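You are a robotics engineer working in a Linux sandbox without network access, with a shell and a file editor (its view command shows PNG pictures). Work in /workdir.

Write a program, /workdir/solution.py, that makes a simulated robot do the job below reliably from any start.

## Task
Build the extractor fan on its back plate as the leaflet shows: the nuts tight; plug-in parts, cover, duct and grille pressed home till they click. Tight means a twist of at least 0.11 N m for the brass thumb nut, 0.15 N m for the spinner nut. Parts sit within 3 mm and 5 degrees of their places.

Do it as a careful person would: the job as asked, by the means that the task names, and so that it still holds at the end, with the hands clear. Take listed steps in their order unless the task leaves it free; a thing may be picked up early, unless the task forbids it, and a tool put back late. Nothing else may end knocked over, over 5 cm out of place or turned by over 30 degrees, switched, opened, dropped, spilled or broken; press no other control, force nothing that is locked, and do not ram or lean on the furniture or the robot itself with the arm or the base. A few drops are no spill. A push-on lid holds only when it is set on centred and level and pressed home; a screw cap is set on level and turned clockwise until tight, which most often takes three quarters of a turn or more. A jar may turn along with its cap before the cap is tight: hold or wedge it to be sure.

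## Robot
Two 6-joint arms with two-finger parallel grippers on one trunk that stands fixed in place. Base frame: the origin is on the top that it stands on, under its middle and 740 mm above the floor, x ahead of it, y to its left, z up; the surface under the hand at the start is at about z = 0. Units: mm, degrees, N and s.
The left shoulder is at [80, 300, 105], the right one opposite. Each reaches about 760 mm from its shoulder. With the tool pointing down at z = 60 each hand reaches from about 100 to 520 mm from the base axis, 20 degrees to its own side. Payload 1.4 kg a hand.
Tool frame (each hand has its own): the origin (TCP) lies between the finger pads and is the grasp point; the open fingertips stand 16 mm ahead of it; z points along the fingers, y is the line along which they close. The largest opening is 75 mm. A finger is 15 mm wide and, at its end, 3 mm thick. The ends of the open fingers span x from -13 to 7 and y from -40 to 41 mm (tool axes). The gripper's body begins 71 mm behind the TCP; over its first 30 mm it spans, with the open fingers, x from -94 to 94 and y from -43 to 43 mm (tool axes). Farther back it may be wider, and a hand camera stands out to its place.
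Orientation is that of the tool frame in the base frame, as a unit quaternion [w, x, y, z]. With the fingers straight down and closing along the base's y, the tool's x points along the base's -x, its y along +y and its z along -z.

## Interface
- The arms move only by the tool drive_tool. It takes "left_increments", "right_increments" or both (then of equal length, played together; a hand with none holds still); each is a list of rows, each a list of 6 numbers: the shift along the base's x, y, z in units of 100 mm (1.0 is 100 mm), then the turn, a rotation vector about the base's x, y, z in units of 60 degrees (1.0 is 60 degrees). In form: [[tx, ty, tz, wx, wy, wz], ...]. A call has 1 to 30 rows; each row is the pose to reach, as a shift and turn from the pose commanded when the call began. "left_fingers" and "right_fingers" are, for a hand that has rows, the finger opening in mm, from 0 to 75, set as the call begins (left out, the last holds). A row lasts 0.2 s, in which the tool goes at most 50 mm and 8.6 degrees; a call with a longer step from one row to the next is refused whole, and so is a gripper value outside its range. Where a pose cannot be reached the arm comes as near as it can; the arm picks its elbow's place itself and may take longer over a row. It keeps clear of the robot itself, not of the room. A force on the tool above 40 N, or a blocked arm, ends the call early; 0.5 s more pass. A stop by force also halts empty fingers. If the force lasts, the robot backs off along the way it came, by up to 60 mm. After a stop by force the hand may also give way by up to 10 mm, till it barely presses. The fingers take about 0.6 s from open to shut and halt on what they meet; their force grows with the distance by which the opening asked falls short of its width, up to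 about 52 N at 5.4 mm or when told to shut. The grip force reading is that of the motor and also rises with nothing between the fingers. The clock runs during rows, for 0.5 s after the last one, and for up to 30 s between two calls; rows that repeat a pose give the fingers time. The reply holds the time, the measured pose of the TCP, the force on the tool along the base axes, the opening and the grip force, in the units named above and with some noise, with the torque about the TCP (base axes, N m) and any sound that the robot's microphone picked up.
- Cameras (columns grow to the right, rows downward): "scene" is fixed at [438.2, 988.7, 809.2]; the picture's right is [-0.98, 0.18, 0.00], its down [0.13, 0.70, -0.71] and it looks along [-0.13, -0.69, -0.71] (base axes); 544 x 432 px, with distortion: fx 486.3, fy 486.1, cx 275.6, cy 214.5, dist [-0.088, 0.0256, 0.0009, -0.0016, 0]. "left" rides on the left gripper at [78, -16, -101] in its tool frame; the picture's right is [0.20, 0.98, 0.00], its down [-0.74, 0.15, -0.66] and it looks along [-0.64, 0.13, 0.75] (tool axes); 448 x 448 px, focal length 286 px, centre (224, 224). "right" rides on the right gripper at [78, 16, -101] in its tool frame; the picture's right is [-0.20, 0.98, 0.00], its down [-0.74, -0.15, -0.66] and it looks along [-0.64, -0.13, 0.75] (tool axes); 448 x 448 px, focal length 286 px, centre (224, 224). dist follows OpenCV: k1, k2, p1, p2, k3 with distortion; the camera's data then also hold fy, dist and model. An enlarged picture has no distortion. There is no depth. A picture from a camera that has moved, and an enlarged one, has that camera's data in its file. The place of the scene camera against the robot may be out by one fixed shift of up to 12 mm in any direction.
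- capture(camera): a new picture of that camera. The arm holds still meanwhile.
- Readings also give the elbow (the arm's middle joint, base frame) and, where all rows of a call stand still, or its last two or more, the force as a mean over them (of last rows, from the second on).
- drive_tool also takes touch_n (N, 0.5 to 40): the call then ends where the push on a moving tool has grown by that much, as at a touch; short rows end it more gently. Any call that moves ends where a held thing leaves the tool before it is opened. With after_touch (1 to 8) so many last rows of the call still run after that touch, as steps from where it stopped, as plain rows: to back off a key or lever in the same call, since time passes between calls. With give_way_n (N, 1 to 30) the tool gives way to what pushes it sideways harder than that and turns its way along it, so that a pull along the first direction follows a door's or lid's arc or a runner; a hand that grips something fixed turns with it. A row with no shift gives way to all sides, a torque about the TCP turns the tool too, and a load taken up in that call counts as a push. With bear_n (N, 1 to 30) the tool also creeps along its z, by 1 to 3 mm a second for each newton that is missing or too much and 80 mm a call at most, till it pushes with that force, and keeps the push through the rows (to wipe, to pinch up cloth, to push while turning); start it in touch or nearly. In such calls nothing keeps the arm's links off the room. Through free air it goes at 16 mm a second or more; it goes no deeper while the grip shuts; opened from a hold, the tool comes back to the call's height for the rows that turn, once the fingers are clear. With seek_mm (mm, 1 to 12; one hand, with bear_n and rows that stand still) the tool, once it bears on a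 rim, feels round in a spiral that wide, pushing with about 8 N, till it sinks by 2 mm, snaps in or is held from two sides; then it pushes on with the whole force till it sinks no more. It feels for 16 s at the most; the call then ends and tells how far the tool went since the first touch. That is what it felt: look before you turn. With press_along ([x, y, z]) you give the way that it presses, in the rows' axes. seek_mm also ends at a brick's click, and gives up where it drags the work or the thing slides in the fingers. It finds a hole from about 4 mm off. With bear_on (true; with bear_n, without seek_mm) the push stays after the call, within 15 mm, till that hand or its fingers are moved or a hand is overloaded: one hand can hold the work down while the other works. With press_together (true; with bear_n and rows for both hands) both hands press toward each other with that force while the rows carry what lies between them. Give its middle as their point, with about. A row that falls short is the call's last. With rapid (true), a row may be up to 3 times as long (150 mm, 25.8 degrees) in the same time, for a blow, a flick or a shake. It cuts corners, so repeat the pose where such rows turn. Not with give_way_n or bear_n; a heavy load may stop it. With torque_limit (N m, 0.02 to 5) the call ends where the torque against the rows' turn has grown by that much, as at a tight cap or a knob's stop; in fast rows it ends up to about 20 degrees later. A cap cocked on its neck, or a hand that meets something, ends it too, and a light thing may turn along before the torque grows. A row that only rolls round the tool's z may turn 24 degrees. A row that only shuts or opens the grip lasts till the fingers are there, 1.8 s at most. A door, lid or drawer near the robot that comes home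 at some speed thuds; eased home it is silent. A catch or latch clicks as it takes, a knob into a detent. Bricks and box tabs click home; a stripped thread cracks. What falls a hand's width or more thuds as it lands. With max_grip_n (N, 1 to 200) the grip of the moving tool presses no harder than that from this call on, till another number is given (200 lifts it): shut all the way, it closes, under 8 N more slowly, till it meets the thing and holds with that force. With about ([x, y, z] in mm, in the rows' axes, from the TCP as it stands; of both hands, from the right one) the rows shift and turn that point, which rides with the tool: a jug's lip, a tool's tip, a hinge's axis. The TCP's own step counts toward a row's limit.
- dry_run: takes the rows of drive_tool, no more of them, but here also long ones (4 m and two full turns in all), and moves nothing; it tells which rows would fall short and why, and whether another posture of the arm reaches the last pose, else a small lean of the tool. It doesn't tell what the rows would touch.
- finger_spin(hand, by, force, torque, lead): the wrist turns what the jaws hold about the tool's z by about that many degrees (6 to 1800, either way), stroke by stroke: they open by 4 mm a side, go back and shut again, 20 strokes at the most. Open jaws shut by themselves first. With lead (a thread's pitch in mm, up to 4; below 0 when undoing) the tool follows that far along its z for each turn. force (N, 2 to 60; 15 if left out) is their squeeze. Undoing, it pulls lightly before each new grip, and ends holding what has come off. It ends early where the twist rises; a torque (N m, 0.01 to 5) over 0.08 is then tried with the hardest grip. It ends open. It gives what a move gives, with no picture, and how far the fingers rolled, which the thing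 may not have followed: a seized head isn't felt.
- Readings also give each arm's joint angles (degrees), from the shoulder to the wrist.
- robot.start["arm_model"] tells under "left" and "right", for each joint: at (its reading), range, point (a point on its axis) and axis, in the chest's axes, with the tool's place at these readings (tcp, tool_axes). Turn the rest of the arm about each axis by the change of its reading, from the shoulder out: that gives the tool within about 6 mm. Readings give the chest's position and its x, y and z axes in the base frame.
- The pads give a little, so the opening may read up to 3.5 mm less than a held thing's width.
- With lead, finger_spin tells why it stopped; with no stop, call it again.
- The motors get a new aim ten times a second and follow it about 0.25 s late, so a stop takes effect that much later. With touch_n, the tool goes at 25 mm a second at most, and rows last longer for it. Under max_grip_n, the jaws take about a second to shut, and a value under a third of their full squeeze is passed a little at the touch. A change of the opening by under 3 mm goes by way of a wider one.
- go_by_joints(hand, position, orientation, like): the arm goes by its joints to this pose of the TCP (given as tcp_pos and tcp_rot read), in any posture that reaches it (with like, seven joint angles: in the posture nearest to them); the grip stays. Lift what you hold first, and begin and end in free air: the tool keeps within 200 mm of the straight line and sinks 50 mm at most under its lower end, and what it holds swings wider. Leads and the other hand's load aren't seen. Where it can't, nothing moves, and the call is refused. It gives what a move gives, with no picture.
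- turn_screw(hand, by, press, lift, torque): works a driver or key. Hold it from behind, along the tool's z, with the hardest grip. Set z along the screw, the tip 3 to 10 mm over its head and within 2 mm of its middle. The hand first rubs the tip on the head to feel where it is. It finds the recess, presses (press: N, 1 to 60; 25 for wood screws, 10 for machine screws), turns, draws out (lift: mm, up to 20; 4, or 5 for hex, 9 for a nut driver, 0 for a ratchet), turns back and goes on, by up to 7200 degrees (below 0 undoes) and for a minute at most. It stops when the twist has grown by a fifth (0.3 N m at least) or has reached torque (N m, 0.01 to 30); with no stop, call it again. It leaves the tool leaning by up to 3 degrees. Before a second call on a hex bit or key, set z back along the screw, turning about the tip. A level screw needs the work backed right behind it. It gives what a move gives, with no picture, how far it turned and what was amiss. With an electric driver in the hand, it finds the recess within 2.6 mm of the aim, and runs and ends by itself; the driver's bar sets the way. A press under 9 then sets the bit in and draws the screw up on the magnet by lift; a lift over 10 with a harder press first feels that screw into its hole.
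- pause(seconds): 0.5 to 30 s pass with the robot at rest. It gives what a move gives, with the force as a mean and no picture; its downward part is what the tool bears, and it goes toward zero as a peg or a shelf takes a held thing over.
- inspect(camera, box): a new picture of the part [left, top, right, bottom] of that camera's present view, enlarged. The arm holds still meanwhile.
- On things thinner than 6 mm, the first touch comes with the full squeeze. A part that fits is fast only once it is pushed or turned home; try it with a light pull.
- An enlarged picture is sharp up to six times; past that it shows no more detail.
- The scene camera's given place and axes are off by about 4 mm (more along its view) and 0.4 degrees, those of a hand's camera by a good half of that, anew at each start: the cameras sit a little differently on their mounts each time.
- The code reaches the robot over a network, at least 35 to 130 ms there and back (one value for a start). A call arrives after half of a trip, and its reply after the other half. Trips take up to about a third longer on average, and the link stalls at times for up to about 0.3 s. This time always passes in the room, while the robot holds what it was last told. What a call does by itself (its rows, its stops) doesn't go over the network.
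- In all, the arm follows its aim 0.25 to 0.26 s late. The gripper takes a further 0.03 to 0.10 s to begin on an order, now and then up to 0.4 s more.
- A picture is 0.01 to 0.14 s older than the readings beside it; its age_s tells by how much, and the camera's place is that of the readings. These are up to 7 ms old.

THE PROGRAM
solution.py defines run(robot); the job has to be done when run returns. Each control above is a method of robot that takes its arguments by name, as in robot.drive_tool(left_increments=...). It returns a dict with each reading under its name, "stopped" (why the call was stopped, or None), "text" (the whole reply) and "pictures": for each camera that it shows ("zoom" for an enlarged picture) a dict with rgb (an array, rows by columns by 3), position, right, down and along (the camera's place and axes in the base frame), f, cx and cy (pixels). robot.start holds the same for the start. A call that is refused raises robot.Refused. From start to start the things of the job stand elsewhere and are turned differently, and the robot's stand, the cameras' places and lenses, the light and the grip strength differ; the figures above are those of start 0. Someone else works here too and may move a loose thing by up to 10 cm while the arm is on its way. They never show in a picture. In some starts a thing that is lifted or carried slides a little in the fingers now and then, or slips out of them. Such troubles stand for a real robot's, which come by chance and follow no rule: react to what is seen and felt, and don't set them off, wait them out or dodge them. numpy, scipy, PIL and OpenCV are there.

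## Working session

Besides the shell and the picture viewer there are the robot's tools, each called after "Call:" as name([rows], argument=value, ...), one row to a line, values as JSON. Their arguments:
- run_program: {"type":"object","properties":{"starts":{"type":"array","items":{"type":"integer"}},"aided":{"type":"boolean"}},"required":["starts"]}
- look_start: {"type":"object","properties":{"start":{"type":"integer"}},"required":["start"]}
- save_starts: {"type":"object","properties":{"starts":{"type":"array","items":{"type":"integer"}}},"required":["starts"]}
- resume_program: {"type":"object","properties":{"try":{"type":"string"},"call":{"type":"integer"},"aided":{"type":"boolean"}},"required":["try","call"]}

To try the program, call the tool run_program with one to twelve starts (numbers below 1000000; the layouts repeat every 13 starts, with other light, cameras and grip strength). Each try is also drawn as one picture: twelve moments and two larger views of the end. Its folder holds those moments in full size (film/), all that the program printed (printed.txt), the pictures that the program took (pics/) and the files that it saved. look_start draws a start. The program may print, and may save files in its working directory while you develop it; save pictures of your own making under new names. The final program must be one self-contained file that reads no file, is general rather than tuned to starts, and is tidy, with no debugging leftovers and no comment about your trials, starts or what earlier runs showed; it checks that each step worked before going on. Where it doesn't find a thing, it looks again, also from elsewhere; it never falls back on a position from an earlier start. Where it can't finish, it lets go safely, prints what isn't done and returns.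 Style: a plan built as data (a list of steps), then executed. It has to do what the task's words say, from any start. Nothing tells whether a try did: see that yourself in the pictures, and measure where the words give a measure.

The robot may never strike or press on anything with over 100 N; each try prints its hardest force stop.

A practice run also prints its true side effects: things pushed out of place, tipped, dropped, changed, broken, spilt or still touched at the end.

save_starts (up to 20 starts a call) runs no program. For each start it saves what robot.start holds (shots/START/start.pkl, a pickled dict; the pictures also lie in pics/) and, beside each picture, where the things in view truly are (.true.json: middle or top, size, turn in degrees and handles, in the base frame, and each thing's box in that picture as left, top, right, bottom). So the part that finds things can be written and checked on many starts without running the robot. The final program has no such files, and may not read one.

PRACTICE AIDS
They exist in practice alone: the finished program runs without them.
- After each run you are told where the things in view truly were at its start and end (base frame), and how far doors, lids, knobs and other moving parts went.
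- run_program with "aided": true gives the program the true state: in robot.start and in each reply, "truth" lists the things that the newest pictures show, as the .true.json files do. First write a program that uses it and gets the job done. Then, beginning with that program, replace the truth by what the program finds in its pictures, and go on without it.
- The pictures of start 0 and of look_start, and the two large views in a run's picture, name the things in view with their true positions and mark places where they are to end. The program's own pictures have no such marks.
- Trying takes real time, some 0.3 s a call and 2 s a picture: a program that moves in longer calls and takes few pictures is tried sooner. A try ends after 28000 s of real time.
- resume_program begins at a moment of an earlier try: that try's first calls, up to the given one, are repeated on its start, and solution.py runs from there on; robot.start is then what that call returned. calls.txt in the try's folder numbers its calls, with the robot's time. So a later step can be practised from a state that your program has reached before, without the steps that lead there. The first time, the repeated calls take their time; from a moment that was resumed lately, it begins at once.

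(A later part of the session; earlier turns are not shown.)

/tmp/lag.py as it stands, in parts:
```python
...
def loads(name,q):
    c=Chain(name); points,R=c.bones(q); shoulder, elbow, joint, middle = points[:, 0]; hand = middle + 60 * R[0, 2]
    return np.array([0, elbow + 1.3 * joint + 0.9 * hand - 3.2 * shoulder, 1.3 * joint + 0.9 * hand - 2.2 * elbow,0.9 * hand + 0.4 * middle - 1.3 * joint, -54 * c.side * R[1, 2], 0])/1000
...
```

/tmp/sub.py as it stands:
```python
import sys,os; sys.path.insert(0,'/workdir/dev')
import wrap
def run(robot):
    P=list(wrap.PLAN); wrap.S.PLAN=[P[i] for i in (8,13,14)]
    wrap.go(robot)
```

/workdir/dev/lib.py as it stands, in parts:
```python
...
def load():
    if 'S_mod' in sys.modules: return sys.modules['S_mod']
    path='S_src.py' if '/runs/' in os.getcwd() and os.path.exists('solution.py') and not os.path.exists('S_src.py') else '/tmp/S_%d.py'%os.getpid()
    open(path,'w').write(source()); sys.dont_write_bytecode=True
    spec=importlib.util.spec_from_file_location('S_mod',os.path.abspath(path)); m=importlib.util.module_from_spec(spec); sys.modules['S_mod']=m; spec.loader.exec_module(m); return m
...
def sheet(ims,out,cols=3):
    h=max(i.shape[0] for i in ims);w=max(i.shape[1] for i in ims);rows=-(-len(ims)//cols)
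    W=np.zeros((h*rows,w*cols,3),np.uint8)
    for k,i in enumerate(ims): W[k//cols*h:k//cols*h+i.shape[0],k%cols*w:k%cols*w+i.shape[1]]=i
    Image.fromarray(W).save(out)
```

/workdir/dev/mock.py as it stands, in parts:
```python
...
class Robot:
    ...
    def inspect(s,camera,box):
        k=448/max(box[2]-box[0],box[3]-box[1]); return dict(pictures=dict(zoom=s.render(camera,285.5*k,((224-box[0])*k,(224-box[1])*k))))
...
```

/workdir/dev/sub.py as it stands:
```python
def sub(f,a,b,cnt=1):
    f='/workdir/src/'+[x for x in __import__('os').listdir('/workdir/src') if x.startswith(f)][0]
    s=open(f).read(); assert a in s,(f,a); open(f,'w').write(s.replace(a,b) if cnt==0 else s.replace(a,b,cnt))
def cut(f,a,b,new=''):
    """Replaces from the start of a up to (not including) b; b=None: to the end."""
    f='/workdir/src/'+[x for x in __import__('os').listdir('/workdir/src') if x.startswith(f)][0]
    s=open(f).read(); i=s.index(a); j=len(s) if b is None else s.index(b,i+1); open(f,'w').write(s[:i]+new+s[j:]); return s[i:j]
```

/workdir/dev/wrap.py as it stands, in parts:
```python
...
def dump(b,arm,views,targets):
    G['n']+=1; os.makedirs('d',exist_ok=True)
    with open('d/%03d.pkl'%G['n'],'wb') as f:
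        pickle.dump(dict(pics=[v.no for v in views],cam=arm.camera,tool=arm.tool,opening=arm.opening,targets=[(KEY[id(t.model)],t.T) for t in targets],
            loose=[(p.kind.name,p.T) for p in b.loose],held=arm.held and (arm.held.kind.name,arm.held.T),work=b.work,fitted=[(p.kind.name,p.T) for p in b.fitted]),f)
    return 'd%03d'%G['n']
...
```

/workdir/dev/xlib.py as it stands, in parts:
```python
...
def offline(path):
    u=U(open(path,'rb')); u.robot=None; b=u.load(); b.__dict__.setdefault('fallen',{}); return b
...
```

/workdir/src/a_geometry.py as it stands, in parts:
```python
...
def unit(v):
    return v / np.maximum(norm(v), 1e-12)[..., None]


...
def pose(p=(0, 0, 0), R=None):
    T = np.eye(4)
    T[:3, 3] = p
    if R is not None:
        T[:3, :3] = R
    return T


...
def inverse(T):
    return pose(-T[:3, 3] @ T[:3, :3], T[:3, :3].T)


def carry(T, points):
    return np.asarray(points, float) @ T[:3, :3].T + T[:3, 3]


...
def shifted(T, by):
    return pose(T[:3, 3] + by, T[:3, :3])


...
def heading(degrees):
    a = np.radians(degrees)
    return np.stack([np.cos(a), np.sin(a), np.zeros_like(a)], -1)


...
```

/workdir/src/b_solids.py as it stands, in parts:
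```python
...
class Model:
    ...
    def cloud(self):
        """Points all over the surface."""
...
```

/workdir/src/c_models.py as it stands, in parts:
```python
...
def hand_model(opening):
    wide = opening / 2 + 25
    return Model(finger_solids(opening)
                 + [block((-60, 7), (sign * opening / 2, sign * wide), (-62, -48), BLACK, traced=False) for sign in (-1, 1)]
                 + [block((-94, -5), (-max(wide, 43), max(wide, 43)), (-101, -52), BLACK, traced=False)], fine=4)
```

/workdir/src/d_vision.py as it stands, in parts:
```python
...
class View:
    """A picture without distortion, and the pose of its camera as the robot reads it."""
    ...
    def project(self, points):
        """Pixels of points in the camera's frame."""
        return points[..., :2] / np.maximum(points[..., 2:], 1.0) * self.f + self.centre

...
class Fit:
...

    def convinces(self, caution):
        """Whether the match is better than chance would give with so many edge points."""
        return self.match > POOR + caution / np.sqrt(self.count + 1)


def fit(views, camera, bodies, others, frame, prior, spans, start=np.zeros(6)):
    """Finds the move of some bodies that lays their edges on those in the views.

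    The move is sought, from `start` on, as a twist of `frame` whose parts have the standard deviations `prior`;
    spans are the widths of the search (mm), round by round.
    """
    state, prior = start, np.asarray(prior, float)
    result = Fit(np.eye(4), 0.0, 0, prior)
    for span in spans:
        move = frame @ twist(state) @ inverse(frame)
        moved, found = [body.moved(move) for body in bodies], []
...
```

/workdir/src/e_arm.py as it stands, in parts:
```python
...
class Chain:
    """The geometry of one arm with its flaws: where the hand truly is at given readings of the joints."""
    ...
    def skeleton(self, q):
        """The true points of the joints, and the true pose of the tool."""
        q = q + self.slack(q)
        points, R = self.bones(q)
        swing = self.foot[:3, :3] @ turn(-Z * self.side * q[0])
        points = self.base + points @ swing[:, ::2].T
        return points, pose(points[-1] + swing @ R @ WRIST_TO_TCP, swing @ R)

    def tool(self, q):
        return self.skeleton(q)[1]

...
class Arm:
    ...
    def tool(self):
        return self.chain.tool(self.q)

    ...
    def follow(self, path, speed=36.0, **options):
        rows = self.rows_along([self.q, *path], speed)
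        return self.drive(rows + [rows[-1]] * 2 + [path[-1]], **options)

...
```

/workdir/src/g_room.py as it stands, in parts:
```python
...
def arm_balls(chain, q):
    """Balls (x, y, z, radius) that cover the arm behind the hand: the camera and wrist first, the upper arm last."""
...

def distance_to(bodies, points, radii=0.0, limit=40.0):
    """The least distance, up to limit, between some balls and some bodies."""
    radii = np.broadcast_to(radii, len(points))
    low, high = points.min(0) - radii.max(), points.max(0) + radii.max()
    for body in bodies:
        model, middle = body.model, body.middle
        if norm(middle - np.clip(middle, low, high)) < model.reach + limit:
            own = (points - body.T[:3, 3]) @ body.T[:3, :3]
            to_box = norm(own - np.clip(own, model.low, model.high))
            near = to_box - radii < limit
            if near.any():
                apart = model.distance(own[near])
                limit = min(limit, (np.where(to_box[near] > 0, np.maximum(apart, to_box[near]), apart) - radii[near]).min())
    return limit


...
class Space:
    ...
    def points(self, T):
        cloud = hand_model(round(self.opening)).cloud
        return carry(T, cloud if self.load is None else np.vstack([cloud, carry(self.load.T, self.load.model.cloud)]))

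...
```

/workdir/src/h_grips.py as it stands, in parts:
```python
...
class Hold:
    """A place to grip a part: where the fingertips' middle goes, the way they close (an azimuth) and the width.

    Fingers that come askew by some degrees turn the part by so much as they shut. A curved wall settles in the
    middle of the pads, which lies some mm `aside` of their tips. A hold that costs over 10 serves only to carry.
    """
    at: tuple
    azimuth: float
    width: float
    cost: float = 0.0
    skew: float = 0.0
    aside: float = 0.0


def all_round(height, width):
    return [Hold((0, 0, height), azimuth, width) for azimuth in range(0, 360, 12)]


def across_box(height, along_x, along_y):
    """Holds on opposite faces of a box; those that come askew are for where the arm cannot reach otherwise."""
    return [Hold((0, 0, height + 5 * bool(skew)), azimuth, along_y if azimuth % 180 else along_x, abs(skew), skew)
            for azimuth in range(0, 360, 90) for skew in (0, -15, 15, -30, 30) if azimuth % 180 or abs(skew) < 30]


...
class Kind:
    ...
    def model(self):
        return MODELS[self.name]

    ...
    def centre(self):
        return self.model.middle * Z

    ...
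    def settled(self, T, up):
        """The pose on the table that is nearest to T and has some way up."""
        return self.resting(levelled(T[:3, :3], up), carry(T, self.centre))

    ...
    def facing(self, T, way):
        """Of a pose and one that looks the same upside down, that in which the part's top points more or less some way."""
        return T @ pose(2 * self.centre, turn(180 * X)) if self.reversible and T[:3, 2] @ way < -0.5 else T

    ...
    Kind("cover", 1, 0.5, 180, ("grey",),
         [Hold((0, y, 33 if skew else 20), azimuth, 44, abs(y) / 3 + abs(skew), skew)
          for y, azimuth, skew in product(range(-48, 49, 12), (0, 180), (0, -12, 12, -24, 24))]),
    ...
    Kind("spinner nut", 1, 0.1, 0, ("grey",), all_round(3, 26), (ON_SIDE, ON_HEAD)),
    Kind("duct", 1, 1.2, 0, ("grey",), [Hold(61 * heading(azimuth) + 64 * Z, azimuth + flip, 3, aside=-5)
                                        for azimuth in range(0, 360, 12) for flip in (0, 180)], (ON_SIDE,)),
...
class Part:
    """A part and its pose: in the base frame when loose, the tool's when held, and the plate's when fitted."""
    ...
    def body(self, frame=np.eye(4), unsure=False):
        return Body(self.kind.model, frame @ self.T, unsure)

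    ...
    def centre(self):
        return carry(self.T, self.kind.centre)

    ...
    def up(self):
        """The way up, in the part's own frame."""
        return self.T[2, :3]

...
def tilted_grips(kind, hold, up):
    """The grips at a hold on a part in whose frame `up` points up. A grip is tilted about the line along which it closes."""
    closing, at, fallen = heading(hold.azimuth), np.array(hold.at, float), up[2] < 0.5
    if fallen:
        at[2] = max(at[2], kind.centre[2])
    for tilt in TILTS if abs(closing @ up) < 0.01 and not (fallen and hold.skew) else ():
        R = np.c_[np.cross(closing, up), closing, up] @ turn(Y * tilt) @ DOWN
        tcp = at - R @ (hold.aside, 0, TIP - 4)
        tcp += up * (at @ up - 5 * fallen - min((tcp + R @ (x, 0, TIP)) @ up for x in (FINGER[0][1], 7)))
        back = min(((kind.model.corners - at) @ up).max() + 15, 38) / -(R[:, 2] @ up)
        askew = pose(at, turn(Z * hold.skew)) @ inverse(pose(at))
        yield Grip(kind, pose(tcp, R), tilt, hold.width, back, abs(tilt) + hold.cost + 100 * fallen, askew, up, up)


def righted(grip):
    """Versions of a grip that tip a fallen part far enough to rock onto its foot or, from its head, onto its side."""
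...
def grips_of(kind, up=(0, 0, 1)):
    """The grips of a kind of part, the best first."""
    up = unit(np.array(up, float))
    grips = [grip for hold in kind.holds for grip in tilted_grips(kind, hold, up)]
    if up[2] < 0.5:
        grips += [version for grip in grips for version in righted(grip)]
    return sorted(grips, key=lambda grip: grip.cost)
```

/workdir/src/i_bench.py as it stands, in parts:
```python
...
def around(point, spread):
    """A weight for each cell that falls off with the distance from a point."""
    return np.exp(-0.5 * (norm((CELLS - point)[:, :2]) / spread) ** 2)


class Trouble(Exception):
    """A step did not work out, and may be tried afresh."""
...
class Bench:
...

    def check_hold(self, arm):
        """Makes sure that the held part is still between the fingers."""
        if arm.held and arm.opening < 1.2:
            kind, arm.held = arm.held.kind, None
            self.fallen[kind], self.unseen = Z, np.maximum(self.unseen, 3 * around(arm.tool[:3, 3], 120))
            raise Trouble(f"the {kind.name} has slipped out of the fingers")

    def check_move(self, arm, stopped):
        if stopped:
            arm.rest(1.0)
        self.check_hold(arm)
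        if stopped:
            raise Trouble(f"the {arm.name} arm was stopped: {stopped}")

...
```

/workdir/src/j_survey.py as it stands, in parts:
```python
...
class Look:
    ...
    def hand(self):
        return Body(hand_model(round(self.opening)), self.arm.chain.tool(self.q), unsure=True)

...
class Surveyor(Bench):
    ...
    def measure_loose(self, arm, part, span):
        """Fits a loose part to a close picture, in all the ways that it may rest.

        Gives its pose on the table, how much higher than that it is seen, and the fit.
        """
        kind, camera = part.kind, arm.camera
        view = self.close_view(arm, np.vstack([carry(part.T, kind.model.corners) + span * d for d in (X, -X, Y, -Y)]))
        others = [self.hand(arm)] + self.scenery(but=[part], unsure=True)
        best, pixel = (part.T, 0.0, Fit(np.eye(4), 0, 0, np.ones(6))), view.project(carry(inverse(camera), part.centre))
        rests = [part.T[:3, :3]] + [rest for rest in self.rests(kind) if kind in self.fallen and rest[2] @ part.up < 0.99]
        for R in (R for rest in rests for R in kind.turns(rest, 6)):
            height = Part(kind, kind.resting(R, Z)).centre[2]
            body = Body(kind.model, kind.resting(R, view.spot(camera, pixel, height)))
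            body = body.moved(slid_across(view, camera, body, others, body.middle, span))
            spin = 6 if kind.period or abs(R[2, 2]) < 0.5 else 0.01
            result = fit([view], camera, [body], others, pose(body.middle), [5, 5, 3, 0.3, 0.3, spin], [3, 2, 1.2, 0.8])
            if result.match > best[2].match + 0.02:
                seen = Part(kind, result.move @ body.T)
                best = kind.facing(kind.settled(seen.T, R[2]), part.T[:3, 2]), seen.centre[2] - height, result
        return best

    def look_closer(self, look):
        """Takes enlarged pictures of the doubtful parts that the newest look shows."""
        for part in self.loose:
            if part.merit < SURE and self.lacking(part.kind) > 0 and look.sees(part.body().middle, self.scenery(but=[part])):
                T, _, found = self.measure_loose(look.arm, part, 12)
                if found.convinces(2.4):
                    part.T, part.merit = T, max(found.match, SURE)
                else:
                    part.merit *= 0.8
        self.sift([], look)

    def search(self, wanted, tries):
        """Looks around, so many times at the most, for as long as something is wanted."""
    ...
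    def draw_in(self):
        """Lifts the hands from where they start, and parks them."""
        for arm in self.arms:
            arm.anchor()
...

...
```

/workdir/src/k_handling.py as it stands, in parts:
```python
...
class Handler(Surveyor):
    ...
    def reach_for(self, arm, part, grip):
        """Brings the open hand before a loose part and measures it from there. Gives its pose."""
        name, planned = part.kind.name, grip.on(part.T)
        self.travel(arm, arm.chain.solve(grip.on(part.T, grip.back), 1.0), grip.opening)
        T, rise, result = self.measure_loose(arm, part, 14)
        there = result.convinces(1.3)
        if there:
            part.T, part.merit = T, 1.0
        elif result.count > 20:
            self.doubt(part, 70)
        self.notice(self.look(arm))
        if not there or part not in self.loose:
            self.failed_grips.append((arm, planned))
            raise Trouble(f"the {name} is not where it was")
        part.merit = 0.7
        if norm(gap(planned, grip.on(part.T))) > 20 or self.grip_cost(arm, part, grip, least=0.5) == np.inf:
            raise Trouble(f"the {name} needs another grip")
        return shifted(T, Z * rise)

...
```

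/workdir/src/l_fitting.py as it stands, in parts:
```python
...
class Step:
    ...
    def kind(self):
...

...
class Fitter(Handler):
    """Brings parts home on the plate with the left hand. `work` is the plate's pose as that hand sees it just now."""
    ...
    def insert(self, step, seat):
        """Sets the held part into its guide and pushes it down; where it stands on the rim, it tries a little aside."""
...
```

```bash
cd /workdir; ls runs/048_start40/film; grep -n " 208[0-9]\.\| 209[0-9]\." runs/048_start40/calls.txt | cut -c1-220 | head -12; grep -h "leant" runs/044_start38/log.txt | cut -c1-400; tail -c 100000 runs/048_start40/pulses.txt | python -c "
import sys,json,numpy as np
for l in sys.stdin.read().split('\n')[1:-1]:
    r=json.loads(l)
    if abs(r[1][0]-59)<4 and abs(r[1][3]-71)<6 and abs(r[1][4]-109)<6: print(np.round(r[1],1),np.round(r[2],1),np.round(r[3],1))"
```

```text
00_0s.png
01_63s.png
02_131s.png
03_248s.png
04_390s.png
05_604s.png
06_923s.png
07_1136s.png
08_1402s.png
09_1725s.png
10_2121s.png
11_2542s.png
1298:1298 2081.6 s drive_tool
1299:1299 2082.4 s drive_tool
1300:1300 2082.6 s inspect
1301:1301 2083.3 s capture
1302:1302 2086.2 s drive_tool
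1303:1303 2087.5 s drive_tool
1304:1304 2088.6 s drive_tool
1305:1305 2089.6 s drive_tool
1306:1306 2090.7 s drive_tool
1307:1307 2091.8 s drive_tool
1308:1308 2092.8 s drive_tool
1309:1309 2093.9 s drive_tool
 1098       reply right w 10.1 [ 491.3 -289.   168.6] F [4.6, 0.1, 3.0] | stopped in row 27 (right hand): the arm was blocked (forearm on something outside); the commanded pose is now the measured one | ['the right forearm leant on something, up to 11 N', 'stops so far: 1', 'stopped in row 27 (right hand): the arm was blocked (forearm on something outside); the commanded pose is now the measured o
[ 59.8  31.7  97.5  68.7 109.7 -39. ] [-1.1  1.9  0.   1.  -0.1  0.5] [-0.5  0.4 -0.7  1.1 -0.1  0.9]
[ 59.3  32.2  96.8  69.7 109.6 -38.1] [ 0.   0.2  2.3 -1.5  0.7 -1.7] [-0.   0.   0.2 -1.   0.6 -0.8]
[ 59.2  32.2  97.   68.7 110.2 -38.9] [ 0.   0.3  2.1 -0.4  0.  -0.8] [ 0.1 -0.3  0.7 -1.3 -0.  -0.8]
[ 59.3  31.9  97.7  67.4 110.2 -39.7] [-0.6  1.5  0.   2.1 -0.6  1. ] [-0.5  0.2  0.   0.5 -0.6  1.1]
[ 58.8  32.1  97.7  67.9 109.6 -38.6] [ 0.   1.3  0.   1.6  0.2 -0. ] [ 0. -0. -0.  0.  0. -0.]
[ 58.9  32.1  97.7  67.9 109.6 -38.6] [ 0.   1.3  0.   1.6  0.2 -0. ] [0.  0.  0.  0.  0.2 0. ]
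[ 58.9  32.1  97.7  67.9 109.8 -38.6] [ 0.   1.4  0.   1.6  0.  -0. ] [-0.1  0.  -0.   0.   0.   0. ]
[ 58.8  32.2  97.7  67.9 109.8 -38.6] [ 0.   1.3  0.   1.6 -0.  -0. ] [-0.2 -0.  -0.   0.  -0.  -0. ]
```

```bash
cd /workdir; cat > /tmp/t2.py <<'E'
import sys; sys.path.insert(0,'/workdir/dev')
from xlib import *
b=offline('runs/048_start40/s11.state'); a=b.left
q=np.array([58.9,32.1,97.7,67.9,109.8,-38.6]); T=a.chain.tool(q); print(T.round(2)); print(a.chain.skeleton(q)[0].round())
print(carry(T,[(-94,y,z) for y in(-46,46) for z in (-52,-101)]).round())
print(b.right.q, b.right.tool[:3,3])
E
python /tmp/t2.py; python dev/d.py 048_start40 139 -w -r; ls runs/048_start40/pics | grep -v json | sed -n '262,272p'
```

```text
[[  0.15   0.98   0.12 282.99]
 [  0.86  -0.19   0.47 107.46]
 [  0.48   0.04  -0.87  18.66]
 [  0.     0.     0.     1.  ]]
[[ 81. 284. 103.]
 [151. 160. 326.]
 [268. -32. 212.]
 [256.  -8. 143.]]
[[217.  11.  17.]
 [211. -12.  60.]
 [308.  -7.  20.]
 [301. -30.  63.]]
[ -9.89 -12.53 104.88  80.02  90.39  -0.2 ] [ 255.54 -338.63  173.79]
628_zoom.png
637_left.png
646_zoom.png
647_left.png
655_zoom.png
663_zoom.png
664_left.png
676_zoom.png
677_left.png
687_zoom.png
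690_left.png
```

View /workdir/runs/048_start40/film/10_2121s.png

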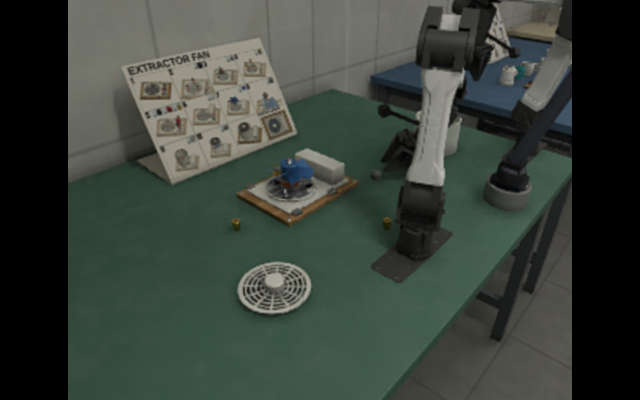

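```bash
cd /workdir; cat > solution.py <<'E'
import sys; sys.path.insert(0,'/workdir/dev')
from xlib import *
def run(robot):
    b=Fitter(robot); b.draw_in(); a=b.left; out=[]
    for q in ([-10,-12,105,80,90,0],[-10,-12,105,80,90,90],[-10,-12,105,68,110,-39]):
        a.follow([np.array(q,float)],fingers=42)
        s=robot.start['pictures']['scene']; 
        C=pose(s['position'],np.array([s['right'],s['down'],s['along']]).T)
        p=carry(inverse(C),carry(a.tool,(-30,0,-100))); px=p[:2]/p[2]*s['f']+(s['cx'],s['cy'])
        r=robot.inspect(camera='scene',box=[int(v) for v in (*(px-90),*(px+90))])['pictures']['zoom']
        out.append((dict(r),a.q))
    pickle.dump(out,open('hand.pkl','wb'))
E
```

```text
(no output)
```

Call:
run_program(starts=[40], aided=true)

```text
start 40: the program ran to its end; ended at 23 s after 11 calls; force stops 0; side effects: none; picture: runs/049_start40/film.png
truly, at the start (base frame, mm): motor grommet middle [504.0, 351.0, 5.0], turned -62.0 degrees; motor grommet middle [549.0, 569.0, 5.0], turned -109.0 degrees; motor grommet middle [194.0, 237.0, 5.0], turned -144.0 degrees; fan motor middle [295.0, 32.0, 39.0], turned 56.0 degrees; impeller middle [449.0, 61.0, 15.0], turned -153.0 degrees; brass thumb nut middle [140.0, 279.0, 11.0], turned 92.0 degrees; brass thumb nut middle [373.0, 493.0, 11.0], turned 84.0 degrees; brass thumb nut middle [388.0, 434.0, 11.0], turned -151.0 degrees; spinner nut middle [160.0, 39.0, 10.0], turned -143.0 degrees; motor capacitor middle [485.0, -124.0, 16.0], turned 84.0 degrees; timer module middle [346.0, 135.0, 15.0], turned -75.0 degrees; damp sensor middle [158.0, -53.0, 13.0], turned 153.0 degrees; wiring cover middle [651.0, -29.0, 21.0], turned 16.0 degrees; fan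 duct middle [460.0, 530.0, 46.0], turned -90.0 degrees; fan grille middle [178.0, 555.0, 12.0], turned 131.0 degrees; fan leaflet middle [718.0, 271.0, 133.0], turned -92.0 degrees
truly, at the end (base frame, mm): motor grommet middle [504.0, 351.0, 5.0], turned -62.0 degrees; motor grommet middle [549.0, 569.0, 5.0], turned -109.0 degrees; motor grommet middle [194.0, 237.0, 5.0], turned -144.0 degrees; fan motor middle [295.0, 32.0, 39.0], turned 56.0 degrees; impeller middle [449.0, 61.0, 15.0], turned -153.0 degrees; brass thumb nut middle [140.0, 279.0, 11.0], turned 92.0 degrees; brass thumb nut middle [373.0, 493.0, 11.0], turned 84.0 degrees; brass thumb nut middle [388.0, 434.0, 11.0], turned -151.0 degrees; spinner nut middle [160.0, 39.0, 10.0], turned -143.0 degrees; motor capacitor middle [485.0, -124.0, 16.0], turned 84.0 degrees; timer module middle [346.0, 135.0, 15.0], turned -75.0 degrees; damp sensor middle [158.0, -53.0, 13.0], turned 153.0 degrees; wiring cover middle [651.0, -29.0, 21.0], turned 16.0 degrees; fan duct middle [460.0, 530.0, 46.0], turned -90.0 degrees; fan grille middle [178.0, 555.0, 12.0], turned 131.0 degrees
```

```bash
cd /workdir; cat > /tmp/t3.py <<'E'
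import sys; sys.path.insert(0,'/workdir/dev')
from xlib import *
ims=[]; ch=Chain('left',FLAW_MEAN)
for p,q in pickle.load(open('runs/049_start40/hand.pkl','rb')):
    v=View(p); im=(255*(v.rgb/255.)**.5).astype(np.uint8).copy(); C=inverse(v.read); T=ch.tool(q)
    for x in v.project(carry(C@T,hand_model(42).cloud[::3])): cv2.circle(im,tuple(x.astype(int)),0,(255,255,0))
    for bl in arm_balls(ch,q):
        l=carry(C,bl[:3]); cv2.circle(im,tuple(v.project(l).astype(int)),int(bl[3]*v.f/l[2]),(255,0,0))
    ims.append(im)
lib.sheet(ims,'/tmp/d.png',3)
E
python /tmp/t3.py
```

```text
(no output)
```

View /tmp/d.png

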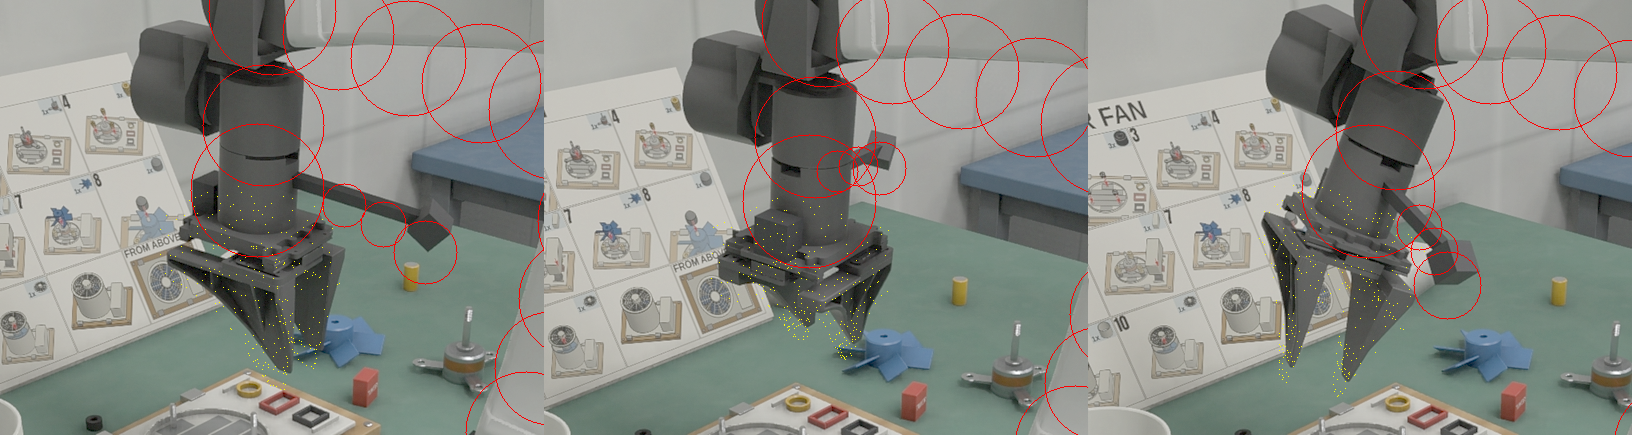

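```bash
cd /workdir; grep -n "balls\[\|arm_balls(" src/*.py | cut -c1-170; grep -v "    look\|stroke\|sight m\|push\|PRINT" runs/048_start41/log.txt | awk '/STEP 7 /{p=1} /STEP 8 /{p=0} p' | cut -c1-190 | awk '/DROPPED/{q=1} q' | uniq -f3 | head -40;  grep -v "    look\|stroke\|push\|PRINT" runs/048_start42/log.txt | awk '/STEP 3 /{p=1} p' | cut -c1-200 | head -30
```

```text
src/g_room.py:9:def arm_balls(chain, q):
src/g_room.py:50:        T, balls = self.arm.chain.tool(q), arm_balls(self.arm.chain, q)
src/g_room.py:53:        clear = min(distance_to(self.bodies, points), distance_to(self.bodies, balls[:10, :3], balls[:10, 3]),
src/g_room.py:54:                    min((balls[:10, 2] - balls[:10, 3]).min(), points[behind_fingers, 2].min()) - self.floor)
src/g_room.py:56:        for one, other in ((np.vstack([coarse, balls]), self.other_arm), (np.vstack([coarse, balls[:4]]), balls[11:])):
src/i_bench.py:53:        return Space(arm, self.scenery(but) + self.unknown, arm_balls(other.chain, other.q) + (0, 0, 0, ARM_GUARD),
src/j_survey.py:29:        to_balls = self.balls[:, :3] - eye
src/j_survey.py:32:                | ((along > 0) & (norm(to_balls) ** 2 - along ** 2 < (self.balls[:, 3] + 8) ** 2)).any(1))
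src/j_survey.py:180:        return Look(arm, q, opening, np.vstack([arm_balls(other.chain, other.q), arm_balls(arm.chain, q)[10:]]))
  867 DROPPED damp sensor [246.4 -20.5 144.6] [([342.0, -39.0, 10.0], 160.0, 90)]
  870 TROUBLE Trouble('the damp sensor has slipped out of the fingers') ['install', 'approach', 'travel', 'check_move', 'check_hold']
  870 STEP 7 damp sensor
  874     notice pic 94 + thumb nut(459,258|0.71) damp sensor(333,-28|0.44)up[-1.  0.  0.] -
  874    loose damp sensor m 0.94 67 moved [ 1.6 -2.6  0.   0.   0.  -0.4] rise -2.3 up [-1.  0.  0.] d041
  881 TROUBLE Trouble('no hand can grip the damp sensor') ['install', 'fetch', 'bring_near']
  881 STEP 7 damp sensor
  891 TROUBLE Trouble('no hand can grip the damp sensor') ['install', 'fetch', 'bring_near']
  891 STEP 7 damp sensor
  902 TROUBLE Trouble('no hand can grip the damp sensor') ['install', 'fetch', 'bring_near']
  902 STEP 7 damp sensor
  908    loose damp sensor m 0.95 37 moved [  3.5 -12.6  -9.  -93.5  17.6 -56.7] rise -0.1 up [0. 0. 1.] d042
  908   pick left damp sensor [341. -43.] tilt 0 skew 0
  921    loose damp sensor m 1.00 66 moved [-10.2  12.4  10.   65.9  61.3   0.2] rise -5.3 up [-1.  0.  0.] d043
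  921 TROUBLE Trouble('the damp sensor needs another grip') ['install', 'fetch', 'pick', 'reach_for']
  921 STEP 7 damp sensor
  932 TROUBLE Trouble('no hand can grip the damp sensor') ['install', 'fetch', 'bring_near']
  932 SKIPPED damp sensor
  391 STEP 3 motor
  391   pick left motor [195.  90.] tilt 0 skew 0
  396    loose motor m 0.63 638 moved [0.8 0.4 0.  0.  0.  0. ] rise -0.7 up [0. 0. 1.] d021
  403     trim 1 pulses, off [ 0.  -0.3  2.2  0.2  0.1 -0.3]
  409    held w 41.1 m 0.69 off [-1.4  0.5 -0.4  0.2 -0.7 -0.3] d022
  413 DROPPED motor [192.9  93.8  88.3] [([455.0, 68.0, 23.0], -48.0, 0), ([435.0, 141.0, 23.0], -132.0, 0), ([382.0, 88.0, 23.0], 110.0, 180), ([205.0, 88.0, 39.0], -119.0, 0), ([13.0, -109.0, 16.0],
  421    WATCH m 0.05 best 0.15 moved [0. 0. 0. 0. 0. 0.] d023
  421    sight FAILED m 0.81 d024
  421 TROUBLE Trouble('the motor cannot be made out in the fingers') ['install', 'approach', 'sight']
  421   put_down left motor
  431    WATCH m 0.00 best 0.03 moved [0. 0. 0. 0. 0. 0.] d025
  431     notice pic 60 + motor(158,105|0.39) -
  438   put_down left motor
  445    WATCH m 0.00 best 0.03 moved [0. 0. 0. 0. 0. 0.] d026
  445     notice pic 62 + motor(214,303|0.38) -
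  452   put_down left motor
  458    WATCH m 0.00 best 0.05 moved [0. 0. 0. 0. 0. 0.] d027
  458     notice pic 64 + motor(194,94|0.41) - motor(158,105|0.08)
  465   put_down left motor
  469    WATCH m 0.01 best 0.03 moved [0. 0. 0. 0. 0. 0.] d028
  476   put_down left motor
  479    WATCH m 0.01 best 0.04 moved [0. 0. 0. 0. 0. 0.] d029
  486   put_down left motor
  489    WATCH m 0.01 best 0.04 moved [0. 0. 0. 0. 0. 0.] d030
  496   put_down left motor
  499    WATCH m 0.01 best 0.02 moved [0. 0. 0. 0. 0. 0.] d031
  506   put_down left motor
  509    WATCH m 0.01 best 0.03 moved [0. 0. 0. 0. 0. 0.] d032
  516   put_down left motor
  519       reply left w 6.6 [191.   97.1  85.6] F [1.3, -2.2, 2.5] | stopped in row 8 (left hand): the force on the tool passed its limit at 40 N (the readings are from after the stop); the commanded
```

```bash
cd /workdir; python dev/d.py 048_start42 22 23 25 048_start41 41 42 43; grep -n "DROPPED" -B1 -A3 runs/048_start42/log.txt | grep -i grommet | cut -c1-260
```

```text
26:  210 DROPPED grommet [378.9 228.7 145.8] [([234.0, 251.0, 5.0], 10.0, 0), ([102.0, 124.0, 5.0], -98.0, 0), ([335.0, 354.0, 5.0], 107.0, 180)]
27-  213 TROUBLE Trouble('the grommet has slipped out of the fingers') ['install', 'approach', 'travel', 'check_move', 'check_hold']
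28-  213 PRINT Trying again: the grommet has slipped out of the fingers.
29-  213 STEP 0 grommet
```

View /tmp/d.png

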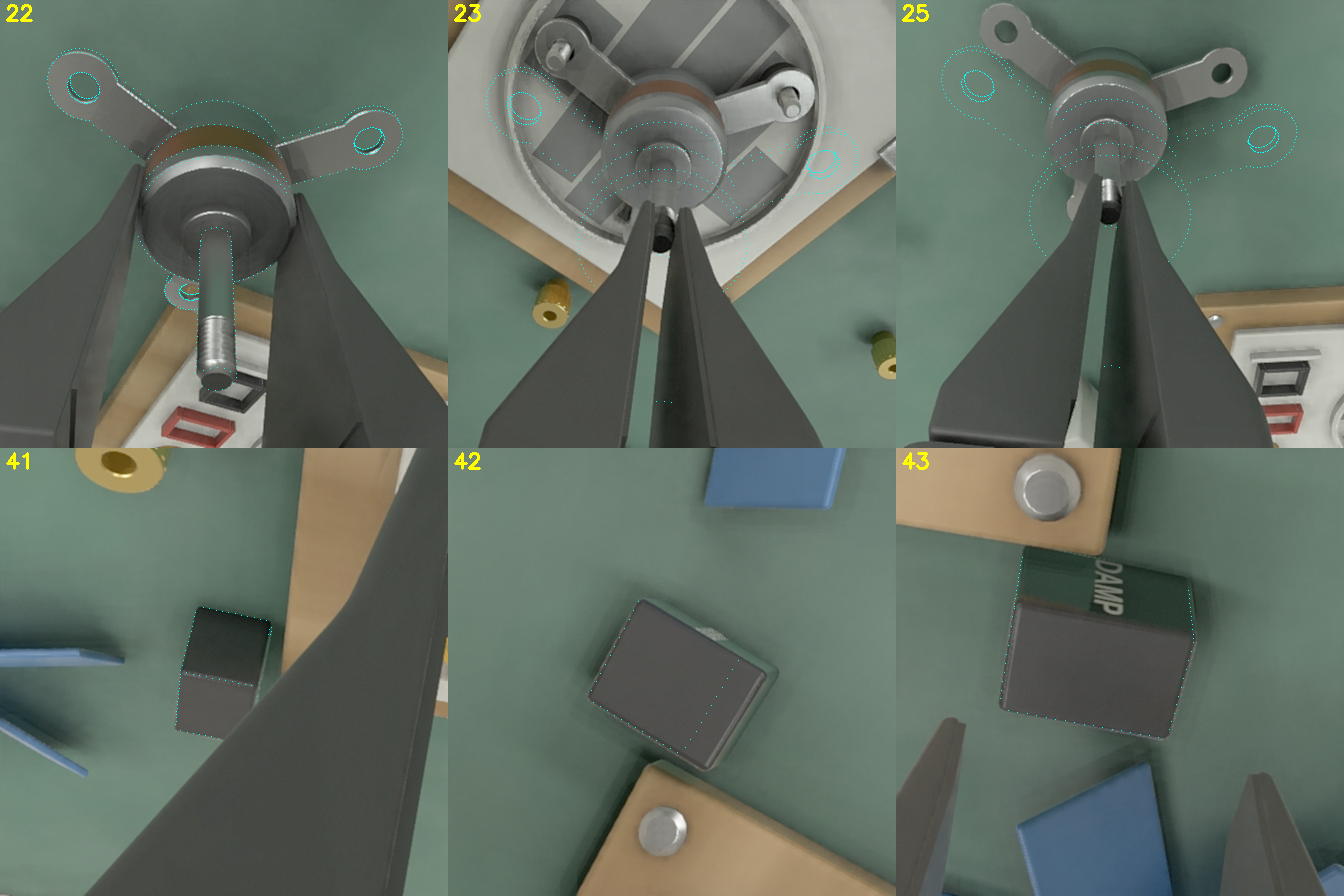

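```bash
cd /workdir; grep -n "TROUBLE.*slipped" runs/0[0-4][0-7]*/log.txt runs/03[89]*/log.txt | cut -c1-200; echo; grep -c "  pick" runs/0[34]*/log.txt | grep -v 048_ | awk -F: '{s+=$2} END{print s," picks"}'; grep -h "WATCH" runs/04[0-7]*/log.txt | python -c "
import sys,re,numpy as np
for l in sys.stdin:
    m=re.search(r'moved \[(.*?)\]',l); v=np.array(m.group(1).split(),float)
    if abs(v[:3]).max()>2.5: print(l.strip())" | head -30
```

```text
runs/044_start38/log.txt:173:  975 TROUBLE Trouble('the thumb nut has slipped out of the fingers') ['install', 'fetch', 'bring_near', 'put_down', 'travel', 'check_move', 'check_hold']
runs/044_start38/log.txt:184: 1000 TROUBLE Trouble('the thumb nut has slipped out of the fingers') ['install', 'approach', 'travel', 'check_move', 'check_hold']
runs/044_start45/log.txt:196: 1103 TROUBLE Trouble('the damp sensor has slipped out of the fingers') ['install', 'approach', 'travel', 'check_move', 'check_hold']
runs/044_start47/log.txt:82:  370 TROUBLE Trouble('the motor has slipped out of the fingers') ['install', 'approach', 'travel', 'check_move', 'check_hold']

578  picks
604    WATCH m 0.27 best 0.58 moved [ 1.8 -0.6 -3.3 -0.3  2.8  0.1] d032
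1831    WATCH m 0.05 best 0.96 moved [10.1  0.3  3.2 -0.2  5.7  0.1] d097
2041    WATCH m 0.10 best 0.79 moved [-6.  -1.3  2.8  3.6  3.1 -0.4] d118
2234    WATCH m 0.06 best 0.79 moved [-3.7 -1.3  3.2  4.   6.1 -0.5] d130
1361    WATCH m 0.52 best 0.90 moved [ 3.3 -0.6 -1.6  0.2 -0.9  0.3] d074
1387    WATCH m 0.55 best 0.93 moved [ 2.8 -0.8 -1.8  0.1 -0.7  0. ] d077
1457    WATCH m 0.58 best 0.95 moved [ 3.4 -0.7 -1.8  0.2 -0.7  0.3] d082
1465    WATCH m 0.53 best 0.95 moved [-3.8  0.7  2.4  0.3  0.3 -0.1] d084
1562    WATCH m 0.57 best 0.94 moved [ 3.9 -1.  -2.6  0.   0.3  0.1] d091
1568    WATCH m 0.56 best 0.93 moved [ 2.9 -0.8 -2.3  0.   0.3 -0.1] d093
1586    WATCH m 0.42 best 0.66 moved [-8.1  2.2  6.1  0.5 -0.5  0.1] d095
1628    WATCH m 0.12 best 0.81 moved [ 1.9 -0.7 -4.1  0.1 -2.1 -0.1] d100
1631    WATCH m 0.48 best 0.92 moved [ 3.  -0.9 -1.9  0.  -0.2  0. ] d102
1641    WATCH m 0.55 best 0.95 moved [ 3.8 -0.7 -1.7  0.2 -1.2  0.4] d104
1693    WATCH m 0.21 best 0.95 moved [ 4.9 -0.8 -2.3  0.1 -0.2  0.5] d109
1815    WATCH m 0.42 best 0.67 moved [-6.2  1.5  4.   0.2  0.   0. ] d123
1297    WATCH m 0.25 best 0.45 moved [ 6.5 -1.2 -1.1  0.  14.1  0. ] d071
1302    WATCH m 0.24 best 0.60 moved [  2.4  -1.9   2.8   0.1 -10.1  -0.1] d073
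1403    WATCH m 0.20 best 0.48 moved [ 5.7 -1.8 -1.5 -0.1 -6.5  0. ] d087
1421    WATCH m 0.13 best 0.40 moved [-4.4  0.8 -2.2  0.1 -4.7  0. ] d092
1428    WATCH m 0.13 best 0.60 moved [ 0.8  0.8 -9.   0.   4.5  0. ] d094
1433    WATCH m 0.21 best 0.43 moved [ 1.4 -0.8  8.7 -0.2  5.3  0.1] d096
1247    WATCH m 0.47 best 0.89 moved [-1.3  0.1  3.1 -0.1 -3.  -0.3] d067
1368    WATCH m 0.41 best 0.86 moved [ 3.6 -0.2  0.4  0.3 -4.   0.9] d084
1425    WATCH m 0.04 best 0.74 moved [-7.2 -1.4  0.1  0.8 -2.4 -0.7] d083
517    WATCH m 0.18 best 0.73 moved [ -6.8  -0.5   0.2   2.7 -12.7  -4.1] d025
1969    WATCH m 0.08 best 0.79 moved [ 1.1 -0.1  7.5  0.1 -0.2  0.1] d096
2064    WATCH m 0.06 best 0.78 moved [ 1.   0.1  8.5 -0.1 -0.5  0.1] d103
1273    WATCH m 0.32 best 0.58 moved [ 3.7 -0.6 -2.2 -0.1 -0.7  0.1] d063
2871    WATCH m 0.25 best 0.78 moved [-0.7 -0.1  4.1 -0.1 -1.4  0. ] d140
```

```bash
cd /workdir; python - <<'E'
import sys; sys.path.insert(0,'/workdir/dev')
from sub import *
cut('d','    def convinces','\n\ndef fit(','''    def merit(self, caution):
        """The match, less what chance may have added to it with so few edge points."""
        return self.match - caution / np.sqrt(self.count + 1)
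''')
sub('j','found.convinces(2.4)','found.merit(2.4) > POOR')
sub('k','result.convinces(1.3)','result.merit(1.3) > POOR')
sub('j','''        best, pixel = (part.T, 0.0, Fit(np.eye(4), 0, 0, np.ones(6))), view.project(carry(inverse(camera), part.centre))
''','''        best, least, pixel = None, -np.inf, view.project(carry(inverse(camera), part.centre))
''')
sub('j','''            if result.match > best[2].match + 0.02:
                seen = Part(kind, result.move @ body.T)
                best = kind.facing(kind.settled(seen.T, R[2]), part.T[:3, 2]), seen.centre[2] - height, result
''','''            seen = Part(kind, result.move @ body.T)
            merit = result.merit(1.3) - ((seen.centre[2] - height) / 11) ** 2
            if merit > least:
                best = kind.facing(kind.settled(seen.T, R[2]), part.T[:3, 2]), seen.centre[2] - height, result
                least = merit + 0.02
''')
cut('g','def arm_balls','\n\ndef distance_to','''def arm_balls(chain, q):
    """Balls (x, y, z, radius) that cover the arm behind the hand: the camera and wrist first, the upper arm last."""
    (shoulder, elbow, joint, middle), T = chain.skeleton(q)
    aside = -16 * chain.side
    hand = carry(T, [(84, aside, -108), (50, aside, -118), (18, aside, -122), (-44, 0, -120)])
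    wrist_motor = middle + 72 * unit(np.cross(middle - joint, np.cross(elbow - shoulder, joint - elbow)))
    links = [a + (b - a) * share for a, b in ((joint, elbow), (elbow, shoulder)) for share in (0, 0.2, 0.4, 0.6, 0.8)]
    return np.c_[np.vstack([hand, wrist_motor, middle, links]), [22, 16, 16, 48, 42, 42, 42, 36, 36, 36, 42, 50, 42, 38, 38, 42]]
''')
sub('g','balls[:10,','balls[:11,',0)
sub('g','balls[11:])','balls[12:])')
sub('j','arm_balls(arm.chain, q)[10:]','arm_balls(arm.chain, q)[11:]')
# lengthwise holds
sub('h','the way they close (an azimuth) and the width','the way they close and the width')
sub('h','    azimuth: float\n','    closing: np.ndarray\n')
sub('h','Hold((0, 0, height), azimuth, width)','Hold((0, 0, height), heading(azimuth), width)')
sub('h','bool(skew)), azimuth, along_y','bool(skew)), heading(azimuth), along_y')
sub('h','else 20), azimuth, 44','else 20), heading(azimuth), 44')
sub('h','64 * Z, azimuth + flip, 3','64 * Z, heading(azimuth + flip), 3')
sub('h','closing, at, fallen = heading(hold.azimuth), np.array','closing, at, fallen = hold.closing, np.array')
sub('h','''    grips = [grip for hold in kind.holds for grip in tilted_grips(kind, hold, up)]
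    if up[2] < 0.5:
        grips += [version for grip in grips for version in righted(grip)]
''','''    grips = [grip for hold in kind.holds for grip in tilted_grips(kind, hold, up)]
    if up[2] < 0.5:
        grips += [version for grip in grips for version in righted(grip)]
        lengthwise = [Hold(kind.centre, way, kind.model.high[2], 20) for way in (Z, -Z) if kind.model.high[2] < 40]
        grips += [grip for hold in lengthwise for grip in tilted_grips(kind, hold, up)]
''')
cut('i','    def check_hold','    def check_move','''    def check_hold(self, arm):
        """Makes sure that the held part is still between the fingers; one that hangs by its end is taken to hang low."""
        held = arm.held
        if held and arm.opening < max(1.2, arm.hold.width - 8):
            self.fallen[held.kind], self.unseen = Z, np.maximum(self.unseen, 3 * around(arm.tool[:3, 3], 120))
            held.T = shifted(held.T, Z * (TIP - 8 - carry(held.T, held.kind.model.corners)[:, 2].min()))
            arm.held, arm.hold = held if arm.opening > 1.2 else None, replace(arm.hold, width=arm.opening)
            raise Trouble(f"the {held.kind.name} has slipped in the fingers, or out of them")

''')
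E
grep -n "azimuth" src/h_grips.py | cut -c1-140; python dev/hyp.py 048_start45 92 93 94 97 98 99 048_start40 137 138 139 140 141; python /tmp/t3.py; cat dev/feas2.py | head -30
```

```text
21:    return [Hold((0, 0, height), heading(azimuth), width) for azimuth in range(0, 360, 12)]
26:    return [Hold((0, 0, height + 5 * bool(skew)), heading(azimuth), along_y if azimuth % 180 else along_x, abs(skew), skew)
27:            for azimuth in range(0, 360, 90) for skew in (0, -15, 15, -30, 30) if azimuth % 180 or abs(skew) < 30]
89:         [Hold((0, y, 33 if skew else 20), heading(azimuth), 44, abs(y) / 3 + abs(skew), skew)
90:          for y, azimuth, skew in product(range(-48, 49, 12), (0, 180), (0, -12, 12, -24, 24))]),
93:    Kind("duct", 1, 1.2, 0, ("grey",), [Hold(61 * heading(azimuth) + 64 * Z, heading(azimuth + flip), 3, aside=-5)
94:                                        for azimuth in range(0, 360, 12) for flip in (0, 180)], (ON_SIDE,)),
92 [0 0 1] m 0.82 n 67 rise 0.3 | [0 1 0] m 0.60 n 71 rise -5.8 | [ 0  0 -1] m 0.60 n 79 rise -2.9 |
93 [0 0 1] m 0.85 n 56 rise -0.7 | [0 1 0] m 0.53 n 40 rise 0.5 | [ 0  0 -1] m 0.82 n 75 rise -3.6 |
94 [0 0 1] m 1.00 n 37 rise 0.2 | [0 1 0] m 0.42 n 41 rise 0.1 | [ 0  0 -1] m 0.99 n 52 rise -1.9 |
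97 [0 0 1] m 0.31 n 79 rise 2.5 | [0 1 0] m 0.90 n 50 rise -0.4 | [ 0  0 -1] m 0.22 n 54 rise -3.2 |
98 [0 0 1] m 0.27 n 78 rise 3.1 | [0 1 0] m 0.50 n 49 rise 1.2 | [ 0  0 -1] m 0.11 n 81 rise 3.6 |
99 [0 0 1] m 0.63 n 70 rise 5.2 | [0 1 0] m 0.91 n 72 rise 0.6 | [ 0  0 -1] m 0.43 n 78 rise 3.0 |
137 [0 0 1] m 0.97 n 68 rise -1.0 | [0 1 0] m 0.71 n 67 rise -6.5 | [ 0  0 -1] m 0.68 n 79 rise -3.7 |
138 [0 0 1] m 0.97 n 56 rise -2.2 | [0 1 0] m 0.58 n 41 rise -0.6 | [ 0  0 -1] m 0.94 n 75 rise -5.1 |
139 [0 0 1] m 1.00 n 37 rise -0.6 | [0 1 0] m 0.49 n 41 rise 0.1 | [ 0  0 -1] m 1.00 n 49 rise -3.4 |
140 [0 0 1] m 1.00 n 37 rise -0.2 | [0 1 0] m 0.49 n 38 rise 0.2 | [ 0  0 -1] m 0.99 n 48 rise -2.3 |
141 [0 0 1] m 0.93 n 68 rise -0.5 | [0 1 0] m 0.73 n 74 rise -6.0 | [ 0  0 -1] m 0.67 n 79 rise -3.4 |
"""Offline: can fallen parts be righted?"""
from xlib import *
import mock
b=offline('/workdir/runs/044_start%s/s00.state'%sys.argv[1]); r=mock.Robot(0); b.robot=r
for a in b.arms: a.robot=r; a.q=a.sent=a.aim=PARKED.copy(); a.held=None
VERB=os.environ.get('V'); rng=np.random.default_rng(1)
for name in sys.argv[2:]:
  k=KINDS[name.replace('_',' ')]
  for f in list(k.falls)+([180*X] if k.reversible and k.period else []):
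    out=[]; t=time.time()
    for n in range(10):
        while True:
            xy=rng.uniform((120,-200),(520,480)); p=Part(k,k.resting(turn(Z*rng.uniform(0,360))@turn(f),xy),.8)
            if distance_to(b.scenery(),carry(p.T,k.model.cloud))>10 and min(norm(p.centre-a.chain.base) for a in b.arms)>170: break
        def handy(part): return part.upright or any(b.choose_grip(arm, part, lambda grip: 0.0 if grip.ends @ part.up < 0.5 else np.inf) for arm in b.arms)
        s=''
        for j in range(4):
            b.loose.append(p); arm,g=b.choose_hand(p); b.loose.remove(p)
            if not g: s+=' NOGRIP'; break
            s+=' %s%d%s'%(arm.name[0],g.tilt,'R' if g.ends@p.up<.5 else 'c'); VERB and print(s,np.round(p.centre),'%.1f'%(time.time()-t),flush=True)
            arm.held=Part(k,inverse(g.T)); arm.hold=g; arm.taken_from=p
            try: p=b.released(arm,b.choose_spot(arm,handy))
            except Trouble: s+=' NOSPOT'; break
            finally: arm.held=None
            if p.upright: break
        out.append(s.strip()+('' if p.upright else '!'))
    print(name,f,'%.0fs'%(time.time()-t),' | '.join(out),flush=True)
```

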